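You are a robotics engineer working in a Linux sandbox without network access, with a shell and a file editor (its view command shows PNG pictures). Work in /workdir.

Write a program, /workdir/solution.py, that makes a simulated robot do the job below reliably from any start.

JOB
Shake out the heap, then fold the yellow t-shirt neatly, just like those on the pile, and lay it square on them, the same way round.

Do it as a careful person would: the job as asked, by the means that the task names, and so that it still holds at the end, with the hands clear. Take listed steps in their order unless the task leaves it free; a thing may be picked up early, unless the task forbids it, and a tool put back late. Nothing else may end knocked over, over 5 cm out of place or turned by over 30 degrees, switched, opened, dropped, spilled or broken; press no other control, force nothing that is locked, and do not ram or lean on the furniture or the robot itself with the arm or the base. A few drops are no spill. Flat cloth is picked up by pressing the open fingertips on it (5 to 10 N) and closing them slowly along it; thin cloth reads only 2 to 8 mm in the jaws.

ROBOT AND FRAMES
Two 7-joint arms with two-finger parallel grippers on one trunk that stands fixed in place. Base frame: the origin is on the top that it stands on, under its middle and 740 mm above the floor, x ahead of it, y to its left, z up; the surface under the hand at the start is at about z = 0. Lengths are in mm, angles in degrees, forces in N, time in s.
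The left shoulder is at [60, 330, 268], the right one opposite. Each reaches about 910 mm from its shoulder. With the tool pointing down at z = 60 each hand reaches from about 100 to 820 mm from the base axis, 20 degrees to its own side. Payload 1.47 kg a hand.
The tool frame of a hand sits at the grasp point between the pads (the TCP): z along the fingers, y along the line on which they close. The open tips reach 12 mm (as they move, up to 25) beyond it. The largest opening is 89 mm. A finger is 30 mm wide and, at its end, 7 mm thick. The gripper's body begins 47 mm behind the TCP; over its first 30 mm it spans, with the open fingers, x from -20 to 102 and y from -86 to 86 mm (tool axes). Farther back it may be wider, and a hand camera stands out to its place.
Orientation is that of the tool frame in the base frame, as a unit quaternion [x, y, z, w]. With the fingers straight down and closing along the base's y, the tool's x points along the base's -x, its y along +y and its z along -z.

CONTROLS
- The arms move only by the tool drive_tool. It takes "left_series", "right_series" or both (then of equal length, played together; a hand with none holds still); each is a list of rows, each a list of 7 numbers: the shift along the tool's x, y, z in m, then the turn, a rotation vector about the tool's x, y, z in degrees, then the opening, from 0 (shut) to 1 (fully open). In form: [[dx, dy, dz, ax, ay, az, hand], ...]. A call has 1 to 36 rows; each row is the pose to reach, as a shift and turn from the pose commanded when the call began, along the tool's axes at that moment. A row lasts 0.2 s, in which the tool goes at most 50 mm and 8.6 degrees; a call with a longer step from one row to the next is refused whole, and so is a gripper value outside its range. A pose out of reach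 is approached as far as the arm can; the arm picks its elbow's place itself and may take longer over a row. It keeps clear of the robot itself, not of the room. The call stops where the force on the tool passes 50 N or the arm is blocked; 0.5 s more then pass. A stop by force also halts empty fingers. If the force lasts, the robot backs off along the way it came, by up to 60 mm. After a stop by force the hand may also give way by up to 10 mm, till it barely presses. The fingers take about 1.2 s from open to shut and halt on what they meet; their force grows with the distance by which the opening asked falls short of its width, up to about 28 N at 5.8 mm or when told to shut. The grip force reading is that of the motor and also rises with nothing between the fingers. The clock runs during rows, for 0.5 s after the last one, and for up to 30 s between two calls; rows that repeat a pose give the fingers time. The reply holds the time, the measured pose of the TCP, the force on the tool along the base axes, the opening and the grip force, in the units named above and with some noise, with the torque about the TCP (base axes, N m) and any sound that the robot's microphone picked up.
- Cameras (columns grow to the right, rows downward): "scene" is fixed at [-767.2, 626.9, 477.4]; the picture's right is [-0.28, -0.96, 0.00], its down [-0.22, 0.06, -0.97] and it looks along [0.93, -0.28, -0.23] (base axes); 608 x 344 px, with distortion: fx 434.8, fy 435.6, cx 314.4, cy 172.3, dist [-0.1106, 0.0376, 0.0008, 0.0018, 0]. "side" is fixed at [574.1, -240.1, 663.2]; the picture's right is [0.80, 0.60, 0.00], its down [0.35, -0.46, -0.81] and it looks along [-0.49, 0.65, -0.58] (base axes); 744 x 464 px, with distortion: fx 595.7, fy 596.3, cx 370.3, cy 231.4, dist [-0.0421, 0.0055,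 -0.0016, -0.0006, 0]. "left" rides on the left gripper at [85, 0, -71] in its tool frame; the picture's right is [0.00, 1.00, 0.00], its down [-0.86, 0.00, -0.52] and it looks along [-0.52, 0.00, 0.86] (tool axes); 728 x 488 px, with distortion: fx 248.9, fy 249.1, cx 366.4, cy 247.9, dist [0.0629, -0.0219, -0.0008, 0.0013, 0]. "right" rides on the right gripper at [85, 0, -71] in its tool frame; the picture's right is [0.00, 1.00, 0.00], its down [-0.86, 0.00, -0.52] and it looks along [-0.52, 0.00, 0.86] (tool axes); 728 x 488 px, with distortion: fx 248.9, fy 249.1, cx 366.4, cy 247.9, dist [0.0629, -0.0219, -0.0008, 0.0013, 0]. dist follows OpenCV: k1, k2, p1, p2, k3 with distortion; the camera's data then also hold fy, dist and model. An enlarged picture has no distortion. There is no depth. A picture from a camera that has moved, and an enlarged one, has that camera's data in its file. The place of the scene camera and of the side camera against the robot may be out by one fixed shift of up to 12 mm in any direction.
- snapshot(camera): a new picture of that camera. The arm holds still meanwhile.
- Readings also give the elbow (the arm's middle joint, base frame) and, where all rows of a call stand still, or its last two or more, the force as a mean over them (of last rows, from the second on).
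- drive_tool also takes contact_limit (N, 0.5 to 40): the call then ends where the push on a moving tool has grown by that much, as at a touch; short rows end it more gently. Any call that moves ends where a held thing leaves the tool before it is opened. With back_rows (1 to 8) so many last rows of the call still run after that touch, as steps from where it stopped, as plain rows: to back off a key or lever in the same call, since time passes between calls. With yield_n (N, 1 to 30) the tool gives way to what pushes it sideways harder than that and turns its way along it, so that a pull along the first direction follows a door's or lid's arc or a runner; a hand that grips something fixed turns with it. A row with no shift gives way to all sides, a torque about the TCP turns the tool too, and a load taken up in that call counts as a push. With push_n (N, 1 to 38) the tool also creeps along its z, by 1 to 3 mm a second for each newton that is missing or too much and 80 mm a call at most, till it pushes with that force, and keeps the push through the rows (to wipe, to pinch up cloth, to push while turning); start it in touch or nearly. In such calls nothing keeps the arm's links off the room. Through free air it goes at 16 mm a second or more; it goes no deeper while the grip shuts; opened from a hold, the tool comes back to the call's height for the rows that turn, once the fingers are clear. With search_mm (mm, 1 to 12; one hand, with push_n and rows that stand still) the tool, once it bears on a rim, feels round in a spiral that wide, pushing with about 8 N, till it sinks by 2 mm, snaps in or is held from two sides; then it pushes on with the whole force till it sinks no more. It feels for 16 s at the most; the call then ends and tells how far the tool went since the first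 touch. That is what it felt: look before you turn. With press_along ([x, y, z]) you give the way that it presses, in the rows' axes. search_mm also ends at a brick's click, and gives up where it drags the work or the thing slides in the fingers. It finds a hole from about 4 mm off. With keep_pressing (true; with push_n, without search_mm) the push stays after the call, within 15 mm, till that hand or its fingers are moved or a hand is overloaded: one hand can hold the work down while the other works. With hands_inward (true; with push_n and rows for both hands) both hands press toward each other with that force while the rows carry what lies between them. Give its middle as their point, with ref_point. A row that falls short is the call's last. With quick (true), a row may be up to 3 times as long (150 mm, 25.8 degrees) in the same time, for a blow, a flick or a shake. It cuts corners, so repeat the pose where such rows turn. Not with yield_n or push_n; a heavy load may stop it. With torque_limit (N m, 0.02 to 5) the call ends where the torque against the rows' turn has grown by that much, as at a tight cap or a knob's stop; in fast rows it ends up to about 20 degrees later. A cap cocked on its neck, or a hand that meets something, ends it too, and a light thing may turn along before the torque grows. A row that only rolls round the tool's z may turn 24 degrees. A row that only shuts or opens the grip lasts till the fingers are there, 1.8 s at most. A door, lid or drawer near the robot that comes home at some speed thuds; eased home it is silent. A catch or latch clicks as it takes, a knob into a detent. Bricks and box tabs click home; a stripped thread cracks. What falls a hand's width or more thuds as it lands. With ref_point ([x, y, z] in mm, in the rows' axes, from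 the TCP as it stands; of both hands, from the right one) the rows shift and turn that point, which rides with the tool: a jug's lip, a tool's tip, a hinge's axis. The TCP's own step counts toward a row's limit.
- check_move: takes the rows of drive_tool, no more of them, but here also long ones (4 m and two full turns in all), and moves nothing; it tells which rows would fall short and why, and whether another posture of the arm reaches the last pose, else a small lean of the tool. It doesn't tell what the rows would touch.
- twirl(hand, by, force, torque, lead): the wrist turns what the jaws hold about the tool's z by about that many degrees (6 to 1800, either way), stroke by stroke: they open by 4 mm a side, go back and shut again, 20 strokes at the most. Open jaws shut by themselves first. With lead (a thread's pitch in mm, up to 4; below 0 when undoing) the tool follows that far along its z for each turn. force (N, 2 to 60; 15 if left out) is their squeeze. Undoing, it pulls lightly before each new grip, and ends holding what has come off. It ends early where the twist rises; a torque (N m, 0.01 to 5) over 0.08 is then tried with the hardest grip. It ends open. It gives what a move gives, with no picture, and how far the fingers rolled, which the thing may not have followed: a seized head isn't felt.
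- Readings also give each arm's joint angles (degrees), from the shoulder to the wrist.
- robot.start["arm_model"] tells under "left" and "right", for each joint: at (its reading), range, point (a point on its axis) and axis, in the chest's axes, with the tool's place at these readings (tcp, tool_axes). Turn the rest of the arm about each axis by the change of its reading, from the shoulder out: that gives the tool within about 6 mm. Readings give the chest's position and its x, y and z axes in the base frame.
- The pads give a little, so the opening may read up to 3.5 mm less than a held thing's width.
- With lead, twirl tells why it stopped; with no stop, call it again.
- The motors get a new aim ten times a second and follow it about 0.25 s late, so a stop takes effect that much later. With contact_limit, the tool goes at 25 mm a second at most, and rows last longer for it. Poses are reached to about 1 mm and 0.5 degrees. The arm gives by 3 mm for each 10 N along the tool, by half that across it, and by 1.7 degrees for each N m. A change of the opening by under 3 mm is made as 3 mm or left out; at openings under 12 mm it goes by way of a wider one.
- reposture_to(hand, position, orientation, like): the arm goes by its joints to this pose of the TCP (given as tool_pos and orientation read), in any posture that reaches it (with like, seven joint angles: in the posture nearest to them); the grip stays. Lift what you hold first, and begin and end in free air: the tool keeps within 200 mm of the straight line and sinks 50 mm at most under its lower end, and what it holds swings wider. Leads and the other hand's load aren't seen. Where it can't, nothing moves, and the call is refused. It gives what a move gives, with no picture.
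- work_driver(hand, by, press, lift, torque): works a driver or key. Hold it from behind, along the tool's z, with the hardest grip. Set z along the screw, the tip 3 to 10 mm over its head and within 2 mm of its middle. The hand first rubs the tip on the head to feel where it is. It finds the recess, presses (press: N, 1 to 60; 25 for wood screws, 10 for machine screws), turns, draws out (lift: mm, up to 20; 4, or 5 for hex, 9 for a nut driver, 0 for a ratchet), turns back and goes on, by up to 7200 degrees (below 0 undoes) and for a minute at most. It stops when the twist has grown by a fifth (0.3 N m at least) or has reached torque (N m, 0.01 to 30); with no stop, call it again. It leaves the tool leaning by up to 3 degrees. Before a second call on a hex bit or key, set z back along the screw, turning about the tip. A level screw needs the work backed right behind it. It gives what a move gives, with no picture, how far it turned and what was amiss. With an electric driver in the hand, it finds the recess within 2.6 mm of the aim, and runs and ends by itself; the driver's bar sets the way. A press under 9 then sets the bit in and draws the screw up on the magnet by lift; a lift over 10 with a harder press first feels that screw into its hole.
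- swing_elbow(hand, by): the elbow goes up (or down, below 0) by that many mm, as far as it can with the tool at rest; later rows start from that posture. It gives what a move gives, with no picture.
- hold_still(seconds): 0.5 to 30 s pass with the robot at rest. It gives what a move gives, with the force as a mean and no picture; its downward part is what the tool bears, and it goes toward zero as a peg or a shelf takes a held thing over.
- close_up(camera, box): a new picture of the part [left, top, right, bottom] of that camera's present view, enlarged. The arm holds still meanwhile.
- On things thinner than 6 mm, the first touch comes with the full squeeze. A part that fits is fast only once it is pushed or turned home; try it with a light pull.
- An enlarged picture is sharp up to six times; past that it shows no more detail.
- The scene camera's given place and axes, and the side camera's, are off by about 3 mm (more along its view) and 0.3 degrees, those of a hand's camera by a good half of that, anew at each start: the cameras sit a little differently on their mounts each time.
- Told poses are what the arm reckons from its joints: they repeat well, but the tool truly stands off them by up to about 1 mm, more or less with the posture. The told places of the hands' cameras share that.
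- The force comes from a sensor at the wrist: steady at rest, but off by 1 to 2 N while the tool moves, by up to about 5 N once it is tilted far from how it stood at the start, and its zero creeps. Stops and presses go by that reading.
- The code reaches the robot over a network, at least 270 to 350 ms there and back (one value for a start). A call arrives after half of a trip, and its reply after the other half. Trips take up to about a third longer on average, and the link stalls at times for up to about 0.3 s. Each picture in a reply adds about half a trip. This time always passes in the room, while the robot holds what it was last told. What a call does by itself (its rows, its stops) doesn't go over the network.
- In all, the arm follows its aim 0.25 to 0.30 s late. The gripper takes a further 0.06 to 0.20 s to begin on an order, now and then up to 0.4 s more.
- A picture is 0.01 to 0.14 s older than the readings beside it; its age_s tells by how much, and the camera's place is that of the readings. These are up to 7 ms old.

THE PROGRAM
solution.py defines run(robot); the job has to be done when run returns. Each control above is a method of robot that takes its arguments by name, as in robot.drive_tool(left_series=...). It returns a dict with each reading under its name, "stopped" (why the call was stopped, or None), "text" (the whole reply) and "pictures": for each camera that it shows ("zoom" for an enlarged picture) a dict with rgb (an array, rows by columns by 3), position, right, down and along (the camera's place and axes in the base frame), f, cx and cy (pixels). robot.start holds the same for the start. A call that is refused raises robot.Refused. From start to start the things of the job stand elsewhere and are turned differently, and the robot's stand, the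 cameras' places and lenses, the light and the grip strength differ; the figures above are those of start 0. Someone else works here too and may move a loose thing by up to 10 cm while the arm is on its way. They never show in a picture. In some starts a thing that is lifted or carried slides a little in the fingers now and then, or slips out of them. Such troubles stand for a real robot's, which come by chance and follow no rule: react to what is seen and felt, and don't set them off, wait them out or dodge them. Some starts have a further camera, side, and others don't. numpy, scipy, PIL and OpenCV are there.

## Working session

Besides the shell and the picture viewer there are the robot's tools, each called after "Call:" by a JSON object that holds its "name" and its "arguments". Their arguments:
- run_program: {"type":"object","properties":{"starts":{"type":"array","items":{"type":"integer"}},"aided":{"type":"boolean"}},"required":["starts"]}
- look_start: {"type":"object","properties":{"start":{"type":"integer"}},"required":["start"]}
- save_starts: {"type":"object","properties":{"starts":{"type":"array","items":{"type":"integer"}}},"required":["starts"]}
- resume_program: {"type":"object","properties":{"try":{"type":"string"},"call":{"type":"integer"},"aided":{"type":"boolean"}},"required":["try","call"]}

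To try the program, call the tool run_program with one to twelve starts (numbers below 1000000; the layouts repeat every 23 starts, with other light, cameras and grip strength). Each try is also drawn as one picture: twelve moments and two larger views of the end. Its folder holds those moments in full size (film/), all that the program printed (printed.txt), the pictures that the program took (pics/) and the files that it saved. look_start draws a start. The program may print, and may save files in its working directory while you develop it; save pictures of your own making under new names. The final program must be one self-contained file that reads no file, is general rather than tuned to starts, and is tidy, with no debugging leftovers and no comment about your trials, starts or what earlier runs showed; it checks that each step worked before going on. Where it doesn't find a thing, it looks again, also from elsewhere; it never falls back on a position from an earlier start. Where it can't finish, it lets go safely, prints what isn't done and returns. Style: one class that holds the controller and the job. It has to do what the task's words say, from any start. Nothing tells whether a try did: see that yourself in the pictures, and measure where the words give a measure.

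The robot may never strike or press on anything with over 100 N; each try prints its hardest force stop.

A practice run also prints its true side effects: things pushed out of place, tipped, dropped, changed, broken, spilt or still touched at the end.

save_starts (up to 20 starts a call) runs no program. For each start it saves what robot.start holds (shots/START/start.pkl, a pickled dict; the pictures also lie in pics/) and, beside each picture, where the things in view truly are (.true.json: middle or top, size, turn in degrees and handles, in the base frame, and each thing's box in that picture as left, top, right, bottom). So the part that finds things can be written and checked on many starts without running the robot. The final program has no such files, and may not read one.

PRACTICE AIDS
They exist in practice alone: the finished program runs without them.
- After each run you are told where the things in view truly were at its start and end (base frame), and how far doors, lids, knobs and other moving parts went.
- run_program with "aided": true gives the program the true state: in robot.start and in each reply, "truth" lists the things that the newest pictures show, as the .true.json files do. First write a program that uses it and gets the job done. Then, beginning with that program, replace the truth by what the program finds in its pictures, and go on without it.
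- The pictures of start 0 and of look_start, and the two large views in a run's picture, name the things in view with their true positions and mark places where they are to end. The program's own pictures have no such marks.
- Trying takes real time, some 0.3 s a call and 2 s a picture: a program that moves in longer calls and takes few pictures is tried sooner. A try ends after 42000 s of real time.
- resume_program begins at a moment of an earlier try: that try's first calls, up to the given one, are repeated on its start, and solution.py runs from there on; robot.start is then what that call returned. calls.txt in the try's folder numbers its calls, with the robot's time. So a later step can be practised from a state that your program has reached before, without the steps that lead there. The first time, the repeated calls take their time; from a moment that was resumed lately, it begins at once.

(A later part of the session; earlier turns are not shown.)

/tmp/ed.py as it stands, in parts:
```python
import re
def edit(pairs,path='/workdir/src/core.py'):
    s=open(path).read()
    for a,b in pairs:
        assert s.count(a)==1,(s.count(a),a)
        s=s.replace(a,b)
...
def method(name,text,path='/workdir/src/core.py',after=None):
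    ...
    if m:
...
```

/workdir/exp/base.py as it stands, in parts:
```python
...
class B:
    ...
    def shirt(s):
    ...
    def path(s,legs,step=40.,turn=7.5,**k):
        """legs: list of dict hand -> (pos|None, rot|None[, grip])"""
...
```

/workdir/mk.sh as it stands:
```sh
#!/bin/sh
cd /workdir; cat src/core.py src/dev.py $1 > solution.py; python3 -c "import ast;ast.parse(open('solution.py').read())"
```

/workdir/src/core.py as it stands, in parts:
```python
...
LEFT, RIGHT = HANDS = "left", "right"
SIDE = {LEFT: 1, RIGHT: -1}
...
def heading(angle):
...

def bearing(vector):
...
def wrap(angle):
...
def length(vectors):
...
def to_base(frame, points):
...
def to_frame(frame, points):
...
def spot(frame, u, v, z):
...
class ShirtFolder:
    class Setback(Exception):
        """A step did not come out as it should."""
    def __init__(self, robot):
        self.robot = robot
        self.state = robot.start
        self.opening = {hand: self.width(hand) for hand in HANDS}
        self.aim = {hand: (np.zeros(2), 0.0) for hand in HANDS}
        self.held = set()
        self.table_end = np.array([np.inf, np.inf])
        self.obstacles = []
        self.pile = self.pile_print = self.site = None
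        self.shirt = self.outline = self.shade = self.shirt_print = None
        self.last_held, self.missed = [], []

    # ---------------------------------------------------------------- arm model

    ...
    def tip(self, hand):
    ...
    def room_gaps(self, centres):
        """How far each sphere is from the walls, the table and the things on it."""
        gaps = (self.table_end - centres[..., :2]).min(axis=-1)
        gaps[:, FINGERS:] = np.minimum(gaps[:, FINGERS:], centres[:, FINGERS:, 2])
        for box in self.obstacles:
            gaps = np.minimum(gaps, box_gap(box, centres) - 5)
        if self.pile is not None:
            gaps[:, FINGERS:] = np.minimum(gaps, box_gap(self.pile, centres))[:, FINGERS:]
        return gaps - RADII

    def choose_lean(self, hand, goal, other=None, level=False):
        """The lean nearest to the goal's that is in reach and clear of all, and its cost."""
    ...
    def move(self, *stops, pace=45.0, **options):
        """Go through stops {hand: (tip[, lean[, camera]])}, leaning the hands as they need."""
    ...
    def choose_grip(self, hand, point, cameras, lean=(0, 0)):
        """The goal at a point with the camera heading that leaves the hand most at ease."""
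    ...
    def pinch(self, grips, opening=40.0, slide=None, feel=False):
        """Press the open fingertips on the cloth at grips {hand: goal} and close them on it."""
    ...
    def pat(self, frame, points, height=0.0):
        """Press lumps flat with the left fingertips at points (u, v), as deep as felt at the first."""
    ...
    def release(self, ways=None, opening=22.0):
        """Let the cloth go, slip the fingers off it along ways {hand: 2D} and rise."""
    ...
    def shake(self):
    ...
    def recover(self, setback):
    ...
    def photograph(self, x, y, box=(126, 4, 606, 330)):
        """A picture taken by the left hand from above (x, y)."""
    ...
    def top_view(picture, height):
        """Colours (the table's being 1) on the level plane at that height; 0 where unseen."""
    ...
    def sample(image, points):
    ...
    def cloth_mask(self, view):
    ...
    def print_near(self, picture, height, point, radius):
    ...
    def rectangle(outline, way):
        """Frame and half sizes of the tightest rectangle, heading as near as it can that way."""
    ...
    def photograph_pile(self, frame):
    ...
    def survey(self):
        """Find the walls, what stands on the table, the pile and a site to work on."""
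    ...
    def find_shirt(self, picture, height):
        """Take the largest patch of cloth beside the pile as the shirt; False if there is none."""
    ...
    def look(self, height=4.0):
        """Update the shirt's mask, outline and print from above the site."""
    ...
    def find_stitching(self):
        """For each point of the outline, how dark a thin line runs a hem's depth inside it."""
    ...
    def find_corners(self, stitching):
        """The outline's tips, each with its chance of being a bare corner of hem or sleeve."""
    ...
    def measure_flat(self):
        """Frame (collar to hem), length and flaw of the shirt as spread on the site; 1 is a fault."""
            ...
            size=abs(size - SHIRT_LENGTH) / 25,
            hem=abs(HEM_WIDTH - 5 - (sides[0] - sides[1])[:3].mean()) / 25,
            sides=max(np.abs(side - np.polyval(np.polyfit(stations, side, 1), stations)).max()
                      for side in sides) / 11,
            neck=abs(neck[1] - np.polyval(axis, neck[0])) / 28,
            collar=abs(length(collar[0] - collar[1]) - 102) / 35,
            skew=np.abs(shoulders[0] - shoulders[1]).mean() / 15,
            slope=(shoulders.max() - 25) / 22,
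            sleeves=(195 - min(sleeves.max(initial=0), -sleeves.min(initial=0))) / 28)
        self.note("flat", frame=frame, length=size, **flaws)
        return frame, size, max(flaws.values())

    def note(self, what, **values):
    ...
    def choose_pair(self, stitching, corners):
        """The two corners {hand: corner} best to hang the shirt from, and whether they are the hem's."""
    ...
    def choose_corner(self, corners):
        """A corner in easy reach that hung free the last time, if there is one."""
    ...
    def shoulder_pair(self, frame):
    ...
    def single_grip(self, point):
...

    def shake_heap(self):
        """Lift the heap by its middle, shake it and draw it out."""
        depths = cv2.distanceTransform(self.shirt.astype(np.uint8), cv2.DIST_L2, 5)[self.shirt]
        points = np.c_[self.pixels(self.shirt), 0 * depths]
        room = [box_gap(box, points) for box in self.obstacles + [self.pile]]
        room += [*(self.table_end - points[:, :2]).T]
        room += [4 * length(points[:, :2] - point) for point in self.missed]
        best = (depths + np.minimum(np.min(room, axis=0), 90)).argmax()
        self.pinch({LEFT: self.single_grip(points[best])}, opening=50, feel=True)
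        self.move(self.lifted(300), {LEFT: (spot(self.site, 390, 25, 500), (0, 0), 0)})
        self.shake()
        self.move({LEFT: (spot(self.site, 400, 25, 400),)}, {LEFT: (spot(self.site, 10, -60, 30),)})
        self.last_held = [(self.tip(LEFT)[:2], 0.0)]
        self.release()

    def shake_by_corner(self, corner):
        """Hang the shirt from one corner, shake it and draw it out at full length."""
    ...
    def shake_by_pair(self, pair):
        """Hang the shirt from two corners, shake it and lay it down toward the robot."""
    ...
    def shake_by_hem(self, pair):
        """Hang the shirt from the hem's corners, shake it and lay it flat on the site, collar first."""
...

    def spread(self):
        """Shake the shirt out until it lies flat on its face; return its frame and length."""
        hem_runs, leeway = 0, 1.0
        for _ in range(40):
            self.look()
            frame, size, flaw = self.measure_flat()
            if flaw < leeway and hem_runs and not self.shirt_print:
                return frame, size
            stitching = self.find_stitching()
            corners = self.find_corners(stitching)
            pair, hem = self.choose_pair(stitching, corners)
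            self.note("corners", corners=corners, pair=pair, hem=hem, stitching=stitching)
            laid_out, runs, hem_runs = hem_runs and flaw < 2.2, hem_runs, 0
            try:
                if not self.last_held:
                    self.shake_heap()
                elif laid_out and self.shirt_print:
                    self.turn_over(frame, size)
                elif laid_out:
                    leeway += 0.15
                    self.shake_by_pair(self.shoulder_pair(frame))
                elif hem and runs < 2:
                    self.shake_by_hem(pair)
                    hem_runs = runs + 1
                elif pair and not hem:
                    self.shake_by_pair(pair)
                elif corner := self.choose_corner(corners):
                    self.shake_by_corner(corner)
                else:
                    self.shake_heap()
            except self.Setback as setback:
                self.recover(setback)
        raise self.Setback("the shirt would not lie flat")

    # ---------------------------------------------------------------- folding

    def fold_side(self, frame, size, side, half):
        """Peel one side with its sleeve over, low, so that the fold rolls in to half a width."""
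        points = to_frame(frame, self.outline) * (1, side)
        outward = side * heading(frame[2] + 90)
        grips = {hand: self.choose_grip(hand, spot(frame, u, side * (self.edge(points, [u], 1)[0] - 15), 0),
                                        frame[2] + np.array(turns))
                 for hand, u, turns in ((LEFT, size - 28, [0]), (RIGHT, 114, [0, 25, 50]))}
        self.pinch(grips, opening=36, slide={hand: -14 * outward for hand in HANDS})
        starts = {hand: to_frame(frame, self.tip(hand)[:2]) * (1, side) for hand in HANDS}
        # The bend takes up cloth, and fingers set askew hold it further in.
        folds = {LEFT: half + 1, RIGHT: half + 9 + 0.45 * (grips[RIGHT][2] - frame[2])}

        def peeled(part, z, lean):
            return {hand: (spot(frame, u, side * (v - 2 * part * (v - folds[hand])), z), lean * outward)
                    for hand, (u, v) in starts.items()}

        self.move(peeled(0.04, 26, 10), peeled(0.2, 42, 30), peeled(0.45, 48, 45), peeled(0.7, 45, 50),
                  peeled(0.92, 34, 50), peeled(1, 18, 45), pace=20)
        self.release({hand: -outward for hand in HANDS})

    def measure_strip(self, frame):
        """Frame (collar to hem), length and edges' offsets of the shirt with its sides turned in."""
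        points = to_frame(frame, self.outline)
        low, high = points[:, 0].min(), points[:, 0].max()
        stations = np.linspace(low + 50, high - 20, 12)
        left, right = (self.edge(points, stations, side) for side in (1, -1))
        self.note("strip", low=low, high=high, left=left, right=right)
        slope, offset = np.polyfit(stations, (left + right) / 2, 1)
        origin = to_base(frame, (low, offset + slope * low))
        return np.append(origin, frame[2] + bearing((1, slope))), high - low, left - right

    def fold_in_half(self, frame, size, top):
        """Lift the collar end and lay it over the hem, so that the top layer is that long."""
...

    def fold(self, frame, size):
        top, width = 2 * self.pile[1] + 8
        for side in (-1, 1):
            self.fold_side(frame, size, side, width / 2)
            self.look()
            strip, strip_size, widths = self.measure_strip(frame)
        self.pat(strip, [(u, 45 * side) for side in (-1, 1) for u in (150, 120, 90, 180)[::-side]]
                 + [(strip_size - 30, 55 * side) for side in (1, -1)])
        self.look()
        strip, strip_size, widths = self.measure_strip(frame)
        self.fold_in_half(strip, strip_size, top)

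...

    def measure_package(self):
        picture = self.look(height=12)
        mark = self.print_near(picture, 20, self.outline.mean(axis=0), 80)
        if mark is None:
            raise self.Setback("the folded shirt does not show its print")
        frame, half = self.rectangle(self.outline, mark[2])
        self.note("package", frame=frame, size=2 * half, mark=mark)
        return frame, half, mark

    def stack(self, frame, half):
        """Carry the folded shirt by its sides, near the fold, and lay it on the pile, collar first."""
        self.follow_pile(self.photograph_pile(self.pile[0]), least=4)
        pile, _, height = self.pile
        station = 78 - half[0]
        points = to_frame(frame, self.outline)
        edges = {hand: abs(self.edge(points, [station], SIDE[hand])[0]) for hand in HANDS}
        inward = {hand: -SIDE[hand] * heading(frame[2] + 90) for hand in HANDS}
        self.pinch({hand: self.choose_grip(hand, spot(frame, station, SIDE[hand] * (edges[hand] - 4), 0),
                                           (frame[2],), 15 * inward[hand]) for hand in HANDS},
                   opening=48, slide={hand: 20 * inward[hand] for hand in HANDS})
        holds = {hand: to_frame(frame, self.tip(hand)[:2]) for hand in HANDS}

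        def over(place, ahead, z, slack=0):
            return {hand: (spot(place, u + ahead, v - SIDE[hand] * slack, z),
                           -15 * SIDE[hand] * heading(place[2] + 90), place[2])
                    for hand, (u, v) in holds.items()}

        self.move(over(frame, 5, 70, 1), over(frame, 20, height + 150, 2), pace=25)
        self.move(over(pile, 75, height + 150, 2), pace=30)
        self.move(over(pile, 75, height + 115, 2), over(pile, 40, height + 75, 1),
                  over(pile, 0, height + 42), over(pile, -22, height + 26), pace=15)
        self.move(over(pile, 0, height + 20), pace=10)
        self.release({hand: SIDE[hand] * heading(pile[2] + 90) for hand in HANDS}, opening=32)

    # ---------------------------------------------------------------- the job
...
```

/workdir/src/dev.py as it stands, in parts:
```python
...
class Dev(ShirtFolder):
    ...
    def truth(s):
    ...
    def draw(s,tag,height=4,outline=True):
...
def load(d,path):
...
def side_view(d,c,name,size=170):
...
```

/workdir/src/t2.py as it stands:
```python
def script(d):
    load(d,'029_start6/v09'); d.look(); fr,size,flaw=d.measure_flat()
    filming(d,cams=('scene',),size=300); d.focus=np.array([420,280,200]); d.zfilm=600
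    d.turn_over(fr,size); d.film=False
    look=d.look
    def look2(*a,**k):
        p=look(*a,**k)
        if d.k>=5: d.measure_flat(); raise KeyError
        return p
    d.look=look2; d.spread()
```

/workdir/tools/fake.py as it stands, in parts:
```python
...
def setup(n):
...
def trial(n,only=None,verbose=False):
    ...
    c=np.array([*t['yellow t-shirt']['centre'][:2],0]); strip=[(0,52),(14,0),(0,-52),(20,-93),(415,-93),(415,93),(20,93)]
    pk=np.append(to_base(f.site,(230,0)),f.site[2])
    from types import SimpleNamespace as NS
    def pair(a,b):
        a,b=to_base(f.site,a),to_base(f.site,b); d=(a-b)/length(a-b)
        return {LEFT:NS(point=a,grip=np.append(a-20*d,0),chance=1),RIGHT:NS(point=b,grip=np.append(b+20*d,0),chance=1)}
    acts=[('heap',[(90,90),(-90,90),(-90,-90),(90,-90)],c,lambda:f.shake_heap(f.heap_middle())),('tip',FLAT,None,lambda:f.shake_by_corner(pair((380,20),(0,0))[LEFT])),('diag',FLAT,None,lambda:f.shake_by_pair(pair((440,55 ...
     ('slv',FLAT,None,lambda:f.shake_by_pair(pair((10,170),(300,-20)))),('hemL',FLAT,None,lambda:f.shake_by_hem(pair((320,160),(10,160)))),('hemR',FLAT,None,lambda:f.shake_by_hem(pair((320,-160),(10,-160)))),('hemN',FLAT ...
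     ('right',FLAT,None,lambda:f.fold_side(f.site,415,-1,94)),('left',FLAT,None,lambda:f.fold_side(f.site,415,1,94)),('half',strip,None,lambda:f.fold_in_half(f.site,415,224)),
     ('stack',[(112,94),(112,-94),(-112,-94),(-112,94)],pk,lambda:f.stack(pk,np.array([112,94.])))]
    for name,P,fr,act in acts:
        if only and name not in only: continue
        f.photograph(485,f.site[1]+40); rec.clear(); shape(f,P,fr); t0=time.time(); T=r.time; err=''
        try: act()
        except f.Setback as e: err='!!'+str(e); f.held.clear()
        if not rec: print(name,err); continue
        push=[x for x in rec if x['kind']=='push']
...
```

```bash
cd /workdir; tools/s.sh 041_start6 1 0 12; grep -E "corners|>>|push_n|!!" runs/041_start6/log.txt | sed -E 's/ \[[-0-9,]+\] \[[-0-9,]+\]//' | cut -c1-150
```

```text
[1 297s r1] # flat frame=[224,267,11] length=418.7 size=0.1 hem=0.0 sides=0.1 neck=0.3 collar=0.1 skew=0.4 slope=0.6 sleeves=-0.2
[34 354s r501] # flat frame=[242,256,12] length=427.0 size=0.5 hem=1.0 sides=0.1 neck=0.6 collar=0.0 skew=0.5 slope=0.6 sleeves=2.1
[52 403s r946] # flat frame=[206,303,5] length=422.2 size=0.3 hem=1.0 sides=0.3 neck=0.1 collar=0.1 skew=0.6 slope=0.6 sleeves=1.4
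[55 410s r952] # setback no room for the left hand 
[62 423s r964] # flat frame=[205,303,5] length=422.6 size=0.3 hem=1.0 sides=0.3 neck=0.1 collar=0.1 skew=0.6 slope=0.6 sleeves=1.4
[80 470s r1392] # flat frame=[227,289,10] length=410.7 size=0.2 hem=1.9 sides=0.5 neck=0.2 collar=0.2 skew=0.4 slope=0.6 sleeves=1.6
    if d.k>=5: d.measure_flat(); raise KeyError
KeyError
[1 297s r1] # >> turn_over 
[6 314s r119]   l[642,209,8]t20 F8 w4.1 r[316,147,4]t0 F8 w4.3 drive push_n 
[34 354s r502] # corners [699,218]1.00 [623,482]0.90* [253,206]0.10 [341,112]0.35 hem=True
[34 354s r502] # >> shake_by_hem 
[39 372s r628]   l[611,459,6]t0 F8 w6.0 r[686,234,13]t42 F8 w4.1 drive push_n 
[52 403s r946] # corners [651,216]0.74* [604,482]0.63* [211,254]0.15 hem=True
[52 403s r946] # >> turn_over 
[55 410s r952] # >> set_down 
[62 423s r965] # corners [650,216]0.70* [603,483]0.63* hem=True
[62 423s r965] # >> shake_by_hem 
[67 439s r1037]   l[589,462,5]t0 F7 w6.5 r[633,231,10]t31 F9 w3.1 drive push_n 
```

View /workdir/viz/a.jpg

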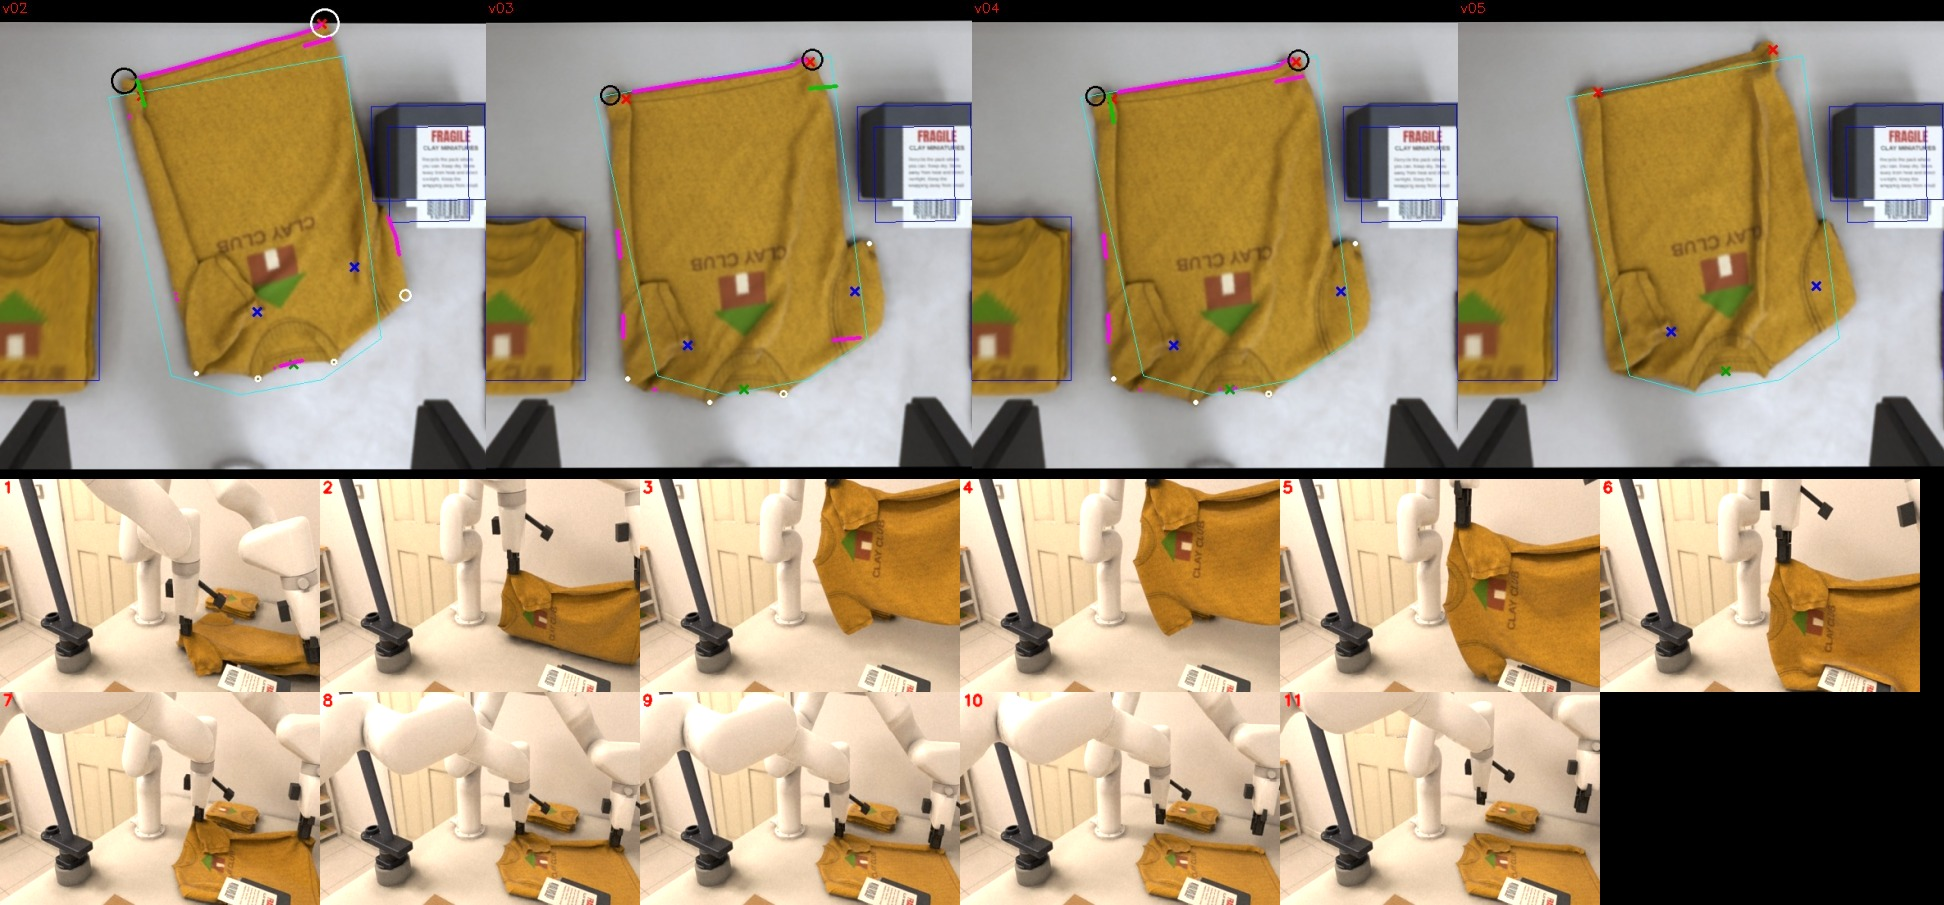

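```bash
cd /workdir && cat > /tmp/e.py <<'P'
import sys; sys.path.insert(0,'tools')
from ed import *
method('measure_strip','''    def check_side(self, frame, size, side, half):
        self.look()
        edge = side * self.edge(to_frame(frame, self.outline), np.linspace(60, size - 25, 14), side)
        self.note("edges", side=side, edge=edge)
        if np.abs(edge - half).max() > 22:
            raise self.Setback("a side did not fold in straight")

    def measure_strip(self, frame):
        """Frame (collar to hem), length and width of the shirt with its sides turned in."""
        points = to_frame(frame, self.outline)
        low, high = points[:, 0].min(), points[:, 0].max()
        stations = np.linspace(low + 50, high - 25, 12)
        left, right = (self.edge(points, stations, side) for side in (1, -1))
        self.note("strip", low=low, high=high, left=left, right=right)
        slope, offset = np.polyfit(stations, (left + right) / 2, 1)
        origin = to_base(frame, (low, offset + slope * low))
        return np.append(origin, frame[2] + bearing((1, slope))), high - low, left - right
''')
method('fold','''    def fold(self, frame, size):
        """Turn both sides in, flatten the sleeves and fold the strip in half."""
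        top, width = 2 * self.pile[1] + (3, -1)
        for side in (-1, 1):
            self.fold_side(frame, size, side, width / 2)
            self.check_side(frame, size, side, width / 2)
        strip, size, widths = self.measure_strip(frame)
        self.pat(strip, [(u, v) for v, way in ((-55, 1), (0, -1), (55, 1)) for u in (165, 130, 95)[::way]]
                 + [(size - 30, v) for v in (50, -50)])
        self.fold_in_half(strip, size, top)
''')
method('measure_package','''    def measure_package(self):
        """Frame (fold to collar) and half sizes of the folded shirt, and its print in that frame."""
        picture = self.look(height=12)
        mark = self.print_near(picture, 22, self.outline.mean(axis=0), 80)
        if mark is None:
            raise self.Setback("the folded shirt does not show its print")
        frame, half = self.rectangle(self.outline, mark[2])
        mark = np.append(to_frame(frame, mark[:2]), wrap(mark[2] - frame[2]))
        fill = self.shirt.sum() / (4 * half.prod())
        self.note("package", frame=frame, size=2 * half, mark=mark, fill=100 * fill,
                  model=to_frame(self.pile[0], self.pile_print[:2]))
        if np.abs(half - self.pile[1] - 5).max() > 13 or fill < 0.8 or abs(mark[1]) > 22 or abs(mark[2]) > 14:
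            raise self.Setback("the shirt is not folded like those on the pile")
        return frame, half, mark
''')
method('check_stack','''    def check_stack(self, mark):
        """See that the shirt's print lies where it belongs and that nothing juts over the pile."""
        pile, half, height = self.pile
        picture = self.photograph_pile(pile)
        seen = self.print_near(picture, height + 28, pile, 80)
        blobs = self.blobs(self.cloth_mask(self.top_view(picture, height + 18)), 20000)
        if seen is None or not blobs:
            raise self.Setback("the shirt does not lie face up on the pile")
        points = to_frame(pile, blobs[0])
        jut = np.r_[points.max(axis=0) - half, -points.min(axis=0) - half] - 5
        shift, turn = to_frame(pile, seen[:2]) - mark[:2], wrap(seen[2] - pile[2] - mark[2])
        self.note("placed", jut=jut, shift=shift, turn=turn)
        if jut.max() > 24 or length(shift) > 24 or abs(turn) > 12:
            raise self.Setback("the shirt does not lie square on the pile")
''',after='stack')
edit([('''        self.move(over(pile, 0, height + 20), pace=10)
        self.release({hand: SIDE[hand] * heading(pile[2] + 90) for hand in HANDS}, opening=32)
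''','''        self.move(over(pile, 11, height + 20, -2), pace=10)
        self.release({hand: SIDE[hand] * heading(pile[2] + 90) for hand in HANDS}, opening=32)
        self.pat(pile, [(u, v) for v, way in ((-55, 1), (0, -1), (55, 1))
                        for u in (45, 5, -35, -85)[::way]], height)
'''),
('''        pile, _, height = self.pile
        station = 78 - half[0]
''','''        pile, _, height = self.pile
        pile = np.append(to_base(pile, (0, -4)), pile[2])
        station = 78 - half[0]
'''),
('''        self.move(over(pile, 75, height + 150, 2), pace=30)
''','''        self.on_pile = True
        self.move(over(pile, 75, height + 150, 2), pace=30)
'''),
('''        self.last_held, self.missed = [], []
''','''        self.last_held, self.missed = [], []
        self.on_pile = False
'''),
('''        best = (depths + np.minimum(np.min(room, axis=0), 90)).argmax()
        self.pinch({LEFT: self.single_grip(points[best])}, opening=50, feel=True)
''','''        return points[(depths + np.minimum(np.min(room, axis=0), 90)).argmax()]

    def shake_heap(self, point):
        """Lift the shirt at a point, shake it and draw it out."""
        self.pinch({LEFT: self.single_grip(point)}, opening=50, feel=True)
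'''),
('''    def shake_heap(self):
        """Lift the heap by its middle, shake it and draw it out."""
''','''    def heap_middle(self):
'''),
('sleeves=(195 - min(','sleeves=(178 - min('),
('''        self.note("flat", frame=frame, length=size, **flaws)
''','''        detail = cv2.GaussianBlur(self.shade, (0, 0), 2) - cv2.GaussianBlur(self.shade, (0, 0), 7)
        back = to_base(frame, list(itertools.product(range(70, 360, 3), range(-85, 86, 3))))
        self.note("flat", frame=frame, length=size, crease=100 * np.quantile(np.abs(self.sample(detail, back)), 0.985), **flaws)
'''),
])
method('turn_over','''    def pinch_side(self, frame, size, side):
        """Pinch the flat shirt at the hem and the sleeve of one side; return where, as (u, |v|)."""
        points = to_frame(frame, self.outline) * (1, side)
        self.pinch({hand: self.choose_grip(hand, spot(frame, u, side * (self.edge(points, [u], 1)[0] - 15), 0),
                                           frame[2] + np.array(turns))
                    for hand, u, turns in ((LEFT, size - 28, [0]), (RIGHT, 114, [0, 25, 50]))},
                   opening=36, slide={hand: -14 * side * heading(frame[2] + 90) for hand in HANDS})
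        return {hand: to_frame(frame, self.tip(hand)[:2]) * (1, side) for hand in HANDS}

    def turn_over(self, frame, size):
        """Hang the flat shirt from its right side and lay it on its face."""
        holds = self.pinch_side(frame, size, -1)
        across = heading(self.site[2] + 90)

        def along(v, z, slope, lean=0):
            """The hem's corner at v and z; the sleeve farther out along cloth of that slope."""
            return {hand: (spot(self.site, u - 5, v + (out - holds[LEFT][1]) * heading(slope)[0],
                                z + (out - holds[LEFT][1]) * heading(slope)[1]), lean * across, self.site[2])
                    for hand, (u, out) in holds.items()}

        self.move(along(-110, 90, 160), along(-50, 230, 110), along(-80, 430, 90))
        self.shake()
        self.move(along(-175, 375, 90), along(-160, 290, 80), along(30, 130, 40, -10), pace=35)
        self.move(along(holds[LEFT][1] + 4, 12, 0, -15), pace=25)
        self.last_held = [(self.tip(LEFT)[:2], 0.9)]
        self.release({hand: across for hand in HANDS})
''')
method('spread','''    def spread(self):
        """Shake the shirt out until it lies flat on its face; return its frame and length."""
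        hem_runs, leeway = 0, 1.0
        for _ in range(40):
            self.look()
            frame, size, flaw = self.measure_flat()
            if flaw < leeway and not self.shirt_print:
                return frame, size
            stitching = self.find_stitching()
            corners = self.find_corners(stitching)
            pair, hem = self.choose_pair(stitching, corners)
            self.note("corners", corners=corners, pair=pair, hem=hem, stitching=stitching)
            laid_out, runs, hem_runs = flaw < (2.2 if hem_runs else 1.0), hem_runs, 0
            try:
                if not self.last_held:
                    self.shake_heap(self.heap_middle())
                elif laid_out and self.shirt_print:
                    self.turn_over(frame, size)
                elif laid_out:
                    leeway += 0.15
                    self.shake_by_pair(self.shoulder_pair(frame))
                elif hem and runs < 2:
                    self.shake_by_hem(pair)
                    hem_runs = runs + 1
                elif pair and not hem:
                    self.shake_by_pair(pair)
                elif corner := self.choose_corner(corners):
                    self.shake_by_corner(corner)
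                else:
                    self.shake_heap(self.heap_middle())
            except self.Setback as setback:
                self.recover(setback)
        raise self.Setback("the shirt would not lie flat")
''')
method('fold_side','''    def fold_side(self, frame, size, side, half):
        """Peel one side with its sleeve over, low, so that the fold rolls in to half a width."""
        holds = self.pinch_side(frame, size, side)
        outward = side * heading(frame[2] + 90)
        # The bend takes up cloth, and fingers set askew hold it further in.
        folds = {LEFT: half + 1, RIGHT: half + 9 + 0.45 * (self.aim[RIGHT][1] - frame[2])}

        def peeled(part, z, lean):
            return {hand: (spot(frame, u, side * (v - 2 * part * (v - folds[hand])), z), lean * outward)
                    for hand, (u, v) in holds.items()}

        self.move(peeled(0.04, 26, 10), peeled(0.2, 42, 30), peeled(0.45, 48, 45), peeled(0.7, 45, 50),
                  peeled(0.92, 34, 50), peeled(1, 18, 45), pace=20)
        self.release({hand: -outward for hand in HANDS})
''')
method('run','''    def take_back(self):
        """Lift a shirt that went on the pile badly off it again."""
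        pile, _, height = self.pile
        if not self.find_shirt(self.photograph(pile[0] + 60, pile[1] - 150), 4):
            self.shake_heap(spot(pile, 0, 0, height))
        self.on_pile = False

    def attempt(self):
        if self.on_pile:
            self.take_back()
        self.fold(*self.spread())
        frame, half, mark = self.measure_package()
        self.stack(frame, half)
        self.check_stack(mark)

    def run(self):
        try:
            self.survey()
            for _ in range(6):
                try:
                    self.attempt()
                    print("The shirt lies folded on the pile.")
                    return
                except self.Setback as setback:
                    self.recover(setback)
            print("Not done: the shirt does not lie neatly folded on the pile.")
        except self.Setback as setback:
            print(f"Not done, the shirt is not on the pile: {setback}.")
''')
P
python3 /tmp/e.py && ./mk.sh src/t2.py && tail -22 src/core.py | head -30; python3 tools/fake.py 6,2,14,3 turn,right,left,stack; cat > /tmp/d.py <<'P'
import sys,pickle; sys.path.insert(0,'/workdir/tools')
from fake import *
r,f,t=setup(6); r.hook=lambda *a:None
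p=pickle.load(open('/workdir/runs/041_start6/v03_look.pkl','rb')); f.pile,f.site,f.obstacles,f.table_end=p['pile'],p['site'],p['obst'],p['end']; print(f.obstacles,f.table_end)
f.photograph(485,300); fr=np.array([206,303,5.]); g=f.choose_grip(LEFT,spot(fr,397,-138,0),(5,)); f.opening[LEFT]=36
print(g,f.choose_lean(LEFT,g,level=True),f.choose_lean(LEFT,(g[0]+(0,0,95),*g[1:])))
P
python3 /tmp/d.py; grep -B3 "setback no room" runs/041_start6/log.txt | cut -c1-200
```

```text
        self.fold(*self.spread())
        frame, half, mark = self.measure_package()
        self.stack(frame, half)
        self.check_stack(mark)

    def run(self):
        try:
            self.survey()
            for _ in range(6):
                try:
                    self.attempt()
                    print("The shirt lies folded on the pile.")
                    return
                except self.Setback as setback:
                    self.recover(setback)
            print("Not done: the shirt does not lie neatly folded on the pile.")
        except self.Setback as setback:
            print(f"Not done, the shirt is not on the pile: {setback}.")


def run(robot):
    ShirtFolder(robot).run()
6 site [220,275,10] pile [338,601,0]
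 turn  24s cpu0.9 apart  10 room   3 own 328 reach 433-622 lean 15 j6  17 j7  27 p 15/ 3 | room   3 own 192 reach 371-628 lean 35 j6  28 j7  64 p  0/ 0 
 right 15s cpu0.6 apart   6 room   3 own 313 reach 433-479 lean 50 j6  17 j7  25 p 15/ 3 | room   3 own 192 reach 371-628 lean 39 j6  39 j7  41 p  0/ 0 
 left  14s cpu0.6 apart  13 room   3 own 313 reach 440-510 lean 50 j6  38 j7  25 p  0/ 0 | room   3 own 192 reach 371-625 lean 50 j6  -6 j7  14 p 34/ 2 
 stack 45s cpu1.1 apart  45 room   3 own 162 reach 214-441 lean 20 j6  21 j7  59 p 15/15 | room   2 own 192 reach 371-643 lean 68 j6 -10 j7  77 p 15/15 
2 site [230,160,12] pile [266,489,-3]
 turn  24s cpu0.9 apart   5 room   3 own 314 reach 437-624 lean 20 j6  15 j7  38 p 20/ 4 | room   3 own 192 reach 363-627 lean 25 j6  21 j7  60 p  7/ 1 
 right 16s cpu0.6 apart   6 room   3 own 310 reach 416-515 lean 53 j6  -2 j7  38 p 20/ 4 | room   3 own 192 reach 363-627 lean 50 j6  21 j7  39 p  7/ 1 
 left  15s cpu0.6 apart  11 room   3 own 313 reach 440-544 lean 50 j6  36 j7  37 p  0/ 0 | room   3 own 192 reach 371-615 lean 50 j6 -15 j7  35 p  7/ 1 
 stack 44s cpu1.1 apart  17 room   3 own  70 reach 189-385 lean 25 j6  19 j7  63 p 15/15 | room   3 own 192 reach 371-626 lean 25 j6  24 j7  81 p 13/ 2 
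14 site [210,100,14] pile [251,435,-6]
 turn  24s cpu0.9 apart   8 room   3 own 313 reach 398-626 lean 15 j6  29 j7  44 p 10/ 2 | room   3 own 192 reach 344-624 lean 16 j6  28 j7  60 p  0/ 0 
 right 15s cpu0.6 apart  18 room   3 own 322 reach 415-527 lean 50 j6   6 j7  44 p 10/ 2 | room   3 own 192 reach 344-571 lean 50 j6  28 j7  38 p  0/ 0 
 left  15s cpu0.6 apart  10 room   3 own 313 reach 415-562 lean 50 j6  33 j7  46 p  0/ 0 | room   3 own 192 reach 357-582 lean 50 j6 -19 j7  58 p  0/ 0 
 stack 45s cpu1.2 apart  12 room   1 own  44 reach 185-372 lean 30 j6  14 j7  62 p 15/15 | room   3 own 192 reach 339-623 lean 29 j6 -11 j7  82 p 29/13 
3 site [210,50,14] pile [277,376,5]
 turn  24s cpu0.9 apart   9 room   3 own 310 reach 393-627 lean 16 j6  27 j7  49 p 10/ 2 | room   3 own 183 reach 312-606 lean 15 j6  26 j7  60 p  0/ 0 
 right 15s cpu0.7 apart  32 room   3 own 322 reach 418-551 lean 50 j6  -0 j7  49 p 10/ 2 | room   3 own 183 reach 312-524 lean 50 j6  26 j7  36 p  0/ 0 
 left  15s cpu0.6 apart  15 room   3 own 316 reach 418-587 lean 50 j6  34 j7  51 p  0/ 0 | room   3 own 192 reach 321-535 lean 50 j6 -19 j7  56 p  0/ 0 
 stack 45s cpu1.1 apart  40 room   3 own  36 reach 187-371 lean 25 j6  12 j7  32 p 15/15 | room   3 own 192 reach 303-595 lean 29 j6 -15 j7  68 p 29/13 
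[(array([528.10906799,  81.12871535,   0.9093805 ]), array([62.40433361, 74.59239267]), 78), (array([500.10906799,  81.12871535,   0.9093805 ]), array([62.40433361, 52.59239267]), 78), (array([ 327.5, -192.5,    0. ]), array([ 97.5, 198.5]), 8)] [713.5 736. ]
(array([613.51678764, 200.12596153,   0.        ]), array([0., 0.]), 5.0) (array([0., 0.]), np.float64(77.3895518877274)) (array([10.,  0.]), np.float64(25.0))
[53 406s r948]   l[523,202,190]t0 F1 w88.8 r[350,-300,300]t0 F1 w88.8 [12,3,4,116,0,61,21] [6,-37,0,134,0,83,6] repos  
[54 408s r951]   l[524,202,190]t0 F1 w88.8 r[193,171,189]t5 F0 w88.8 [12,3,4,116,0,61,21] [72,6,3,113,1,56,69] repos  
[55 410s r952]   l[614,202,95]t10 F1 w35.5 r[283,171,95]t0 F0 w36.0 [15,19,-1,114,-3,37,21] [66,22,0,107,0,51,60] drive  
[55 410s r952] # setback no room for the left hand 
```

```bash
cd /workdir && cat > /tmp/e.py <<'P'
import sys; sys.path.insert(0,'tools')
from ed import *
edit([("gaps = (self.table_end - centres[..., :2]).min(axis=-1)","gaps = (self.table_end + (8, 0) - centres[..., :2]).min(axis=-1)"),
("((LEFT, size - 28, [0]), (RIGHT","((LEFT, size - 28, [0, 30]), (RIGHT"),
("folds = {LEFT: half + 1, RIGHT: half + 9 + 0.45 * (self.aim[RIGHT][1] - frame[2])}",
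 "folds = {hand: half + bend + 0.45 * (self.aim[hand][1] - frame[2])\n                 for hand, bend in ((LEFT, 2), (RIGHT, 9))}"),
])
P
python3 /tmp/e.py; cat > src/t1.py <<'E'
CAP=8200
def script(d):
    spread,look,check=d.spread,d.look,d.check_stack
    def spread2():
        d.spreading=True; r=spread(); d.spreading=False; return r
    def look2(*a,**k):
        p=look(*a,**k)
        if d.spreading and time.time()-d.t0>CAP: d.measure_flat(); raise KeyError('cap')
        return p
    def check2(mark):
        try: check(mark)
        finally: d.draw('end',d.pile[2]+18,False); d.truth(); side_view(d,[*d.pile[0][:2],40],'pile')
    d.spread,d.look,d.check_stack=spread2,look2,check2
    d.run()
E
./mk.sh src/t1.py; python3 tools/fake.py 6,3 all | cut -c1-200
```

```text
6 site [220,275,10] pile [338,601,0]
 heap  22s cpu0.5 apart 339 room   3 own  66 reach 186-622 lean 15 j6  40 j7  34 p 15/ 0 | room   3 own 192 reach 371-371 lean  0 j6  83 j7   6 p  0/ 0 
 tip   22s cpu0.5 apart 320 room   3 own 227 reach 396-595 lean 20 j6  17 j7  54 p  0/ 0 | room   3 own 192 reach 371-371 lean  0 j6  83 j7   6 p  0/ 0 
 diag  24s cpu1.1 apart   8 room   3 own 111 reach 184-628 lean 11 j6  27 j7  74 p  0/ 0 | room   3 own 192 reach 371-625 lean 43 j6  37 j7  61 p  0/ 0 
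 slv   25s cpu1.0 apart  42 room   3 own  74 reach 177-628 lean 22 j6  27 j7 146 p 22/ 1 | room   3 own 192 reach 371-628 lean 43 j6  37 j7 148 p 22/ 2 
 hemL  26s cpu1.1 apart   7 room   3 own 159 reach 366-528 lean 20 j6  22 j7  85 p  0/ 0 | room   3 own 192 reach 371-628 lean 30 j6  31 j7  57 p 21/ 7 
 hemR  26s cpu1.0 apart  26 room  -1 own 168 reach 370-528 lean 30 j6  18 j7  73 p 30/ 0 | room   3 own 192 reach 371-628 lean 26 j6  31 j7  57 p  0/ 0 
 hemN  25s cpu1.1 apart 109 room   3 own  57 reach 188-528 lean 25 j6  22 j7  22 p 25/ 1 | room   3 own 192 reach 371-628 lean 26 j6  34 j7  57 p  0/ 0 
 hem   26s cpu1.1 apart  86 room   3 own 159 reach 373-528 lean 20 j6  22 j7  84 p  0/ 0 | room   3 own 192 reach 371-628 lean 30 j6  33 j7 148 p 30/ 0 
 turn  24s cpu1.0 apart   9 room   3 own 331 reach 452-618 lean 15 j6  41 j7  55 p  0/ 0 | room   3 own 192 reach 371-628 lean 35 j6  28 j7  64 p  0/ 0 
 right 15s cpu0.7 apart   7 room   3 own 331 reach 440-513 lean 50 j6  31 j7  55 p  0/ 0 | room   3 own 192 reach 371-628 lean 39 j6  39 j7  41 p  0/ 0 
 left  14s cpu0.6 apart  13 room   3 own 313 reach 440-510 lean 50 j6  38 j7  25 p  0/ 0 | room   3 own 192 reach 371-625 lean 50 j6  -6 j7  14 p 34/ 2 
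 half  19s cpu0.8 apart  16 room   3 own  64 reach 177-541 lean 43 j6  44 j7  62 p 28/ 1 | room   3 own 192 reach 371-627 lean 30 j6  32 j7 134 p  7/ 2 
 stack 45s cpu1.2 apart  45 room   3 own 162 reach 214-441 lean 20 j6  21 j7  59 p 15/15 | room   2 own 192 reach 371-643 lean 68 j6 -10 j7  77 p 15/15 
3 site [210,50,14] pile [277,376,5]
 heap  21s cpu0.4 apart 179 room   3 own 174 reach 225-626 lean 15 j6  22 j7  63 p  0/ 0 | room   3 own 192 reach 371-371 lean  0 j6  83 j7   6 p  0/ 0 
 tip   22s cpu0.5 apart 106 room   3 own 298 reach 430-627 lean 15 j6  33 j7  69 p  0/ 0 | room   3 own 192 reach 371-371 lean  0 j6  83 j7   6 p  0/ 0 
 diag  24s cpu0.9 apart 137 room   3 own  78 reach 189-614 lean 14 j6  40 j7 133 p  0/ 0 | room   3 own 182 reach 261-628 lean 25 j6  24 j7  79 p  0/ 0 
 slv   24s cpu1.0 apart  51 room  -1 own  21 reach 189-614 lean 22 j6  41 j7 166 p 22/ 0 | room   3 own 182 reach 261-628 lean 25 j6  27 j7 115 p  0/ 0 
 hemL  26s cpu1.1 apart  11 room   3 own 144 reach 330-522 lean 25 j6  19 j7 134 p  0/ 0 | room   3 own 192 reach 371-596 lean 20 j6  37 j7  72 p  0/ 0 
 hemR  26s cpu1.1 apart  39 room  -5 own 170 reach 350-551 lean 35 j6  14 j7  45 p 25/ 1 | room   3 own 179 reach 242-596 lean 20 j6  22 j7  72 p  0/ 0 
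 hemN  25s cpu1.0 apart  27 room   3 own  53 reach 186-522 lean 25 j6  19 j7 162 p 16/ 1 | room   3 own 173 reach 232-596 lean 20 j6  22 j7  73 p  0/ 0 
 hem   25s cpu1.0 apart  85 room   3 own 144 reach 349-522 lean 25 j6  19 j7 134 p  0/ 0 | room   3 own 192 reach 371-613 lean 20 j6  37 j7  28 p  0/ 0 
 turn  24s cpu0.9 apart   7 room   3 own 305 reach 386-625 lean 16 j6  27 j7  79 p  0/ 0 | room   3 own 183 reach 312-606 lean 15 j6  26 j7  60 p  0/ 0 
 right 15s cpu0.7 apart  20 room   3 own 323 reach 422-579 lean 50 j6  -3 j7  79 p  0/ 0 | room   3 own 183 reach 312-524 lean 50 j6  26 j7  36 p  0/ 0 
 left  15s cpu0.6 apart  15 room   3 own 316 reach 418-586 lean 50 j6  34 j7  51 p  0/ 0 | room   3 own 192 reach 321-535 lean 50 j6 -19 j7  56 p  0/ 0 
 half  19s cpu0.7 apart   9 room   3 own 113 reach 190-524 lean 43 j6  24 j7 146 p  4/ 2 | room   3 own 192 reach 250-623 lean 34 j6  10 j7 117 p 18/ 2 
 stack 45s cpu1.2 apart  40 room   3 own  36 reach 187-371 lean 25 j6  12 j7  32 p 15/15 | room   3 own 192 reach 303-595 lean 29 j6 -15 j7  68 p 29/13 
```

```bash
cd /workdir && ls && wc -l src/core.py solution.py && cat src/t1.py && cat mk.sh
```

```text
exp
mk.sh
pics
runs
shots
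solution.py
src
start0
tools
viz
  1131 src/core.py
  1267 solution.py
  2398 total
CAP=8200
def script(d):
    spread,look,check=d.spread,d.look,d.check_stack
    def spread2():
        d.spreading=True; r=spread(); d.spreading=False; return r
    def look2(*a,**k):
        p=look(*a,**k)
        if d.spreading and time.time()-d.t0>CAP: d.measure_flat(); raise KeyError('cap')
        return p
    def check2(mark):
        try: check(mark)
        finally: d.draw('end',d.pile[2]+18,False); d.truth(); side_view(d,[*d.pile[0][:2],40],'pile')
    d.spread,d.look,d.check_stack=spread2,look2,check2
    d.run()
#!/bin/sh
cd /workdir; cat src/core.py src/dev.py $1 > solution.py; python3 -c "import ast;ast.parse(open('solution.py').read())"
```

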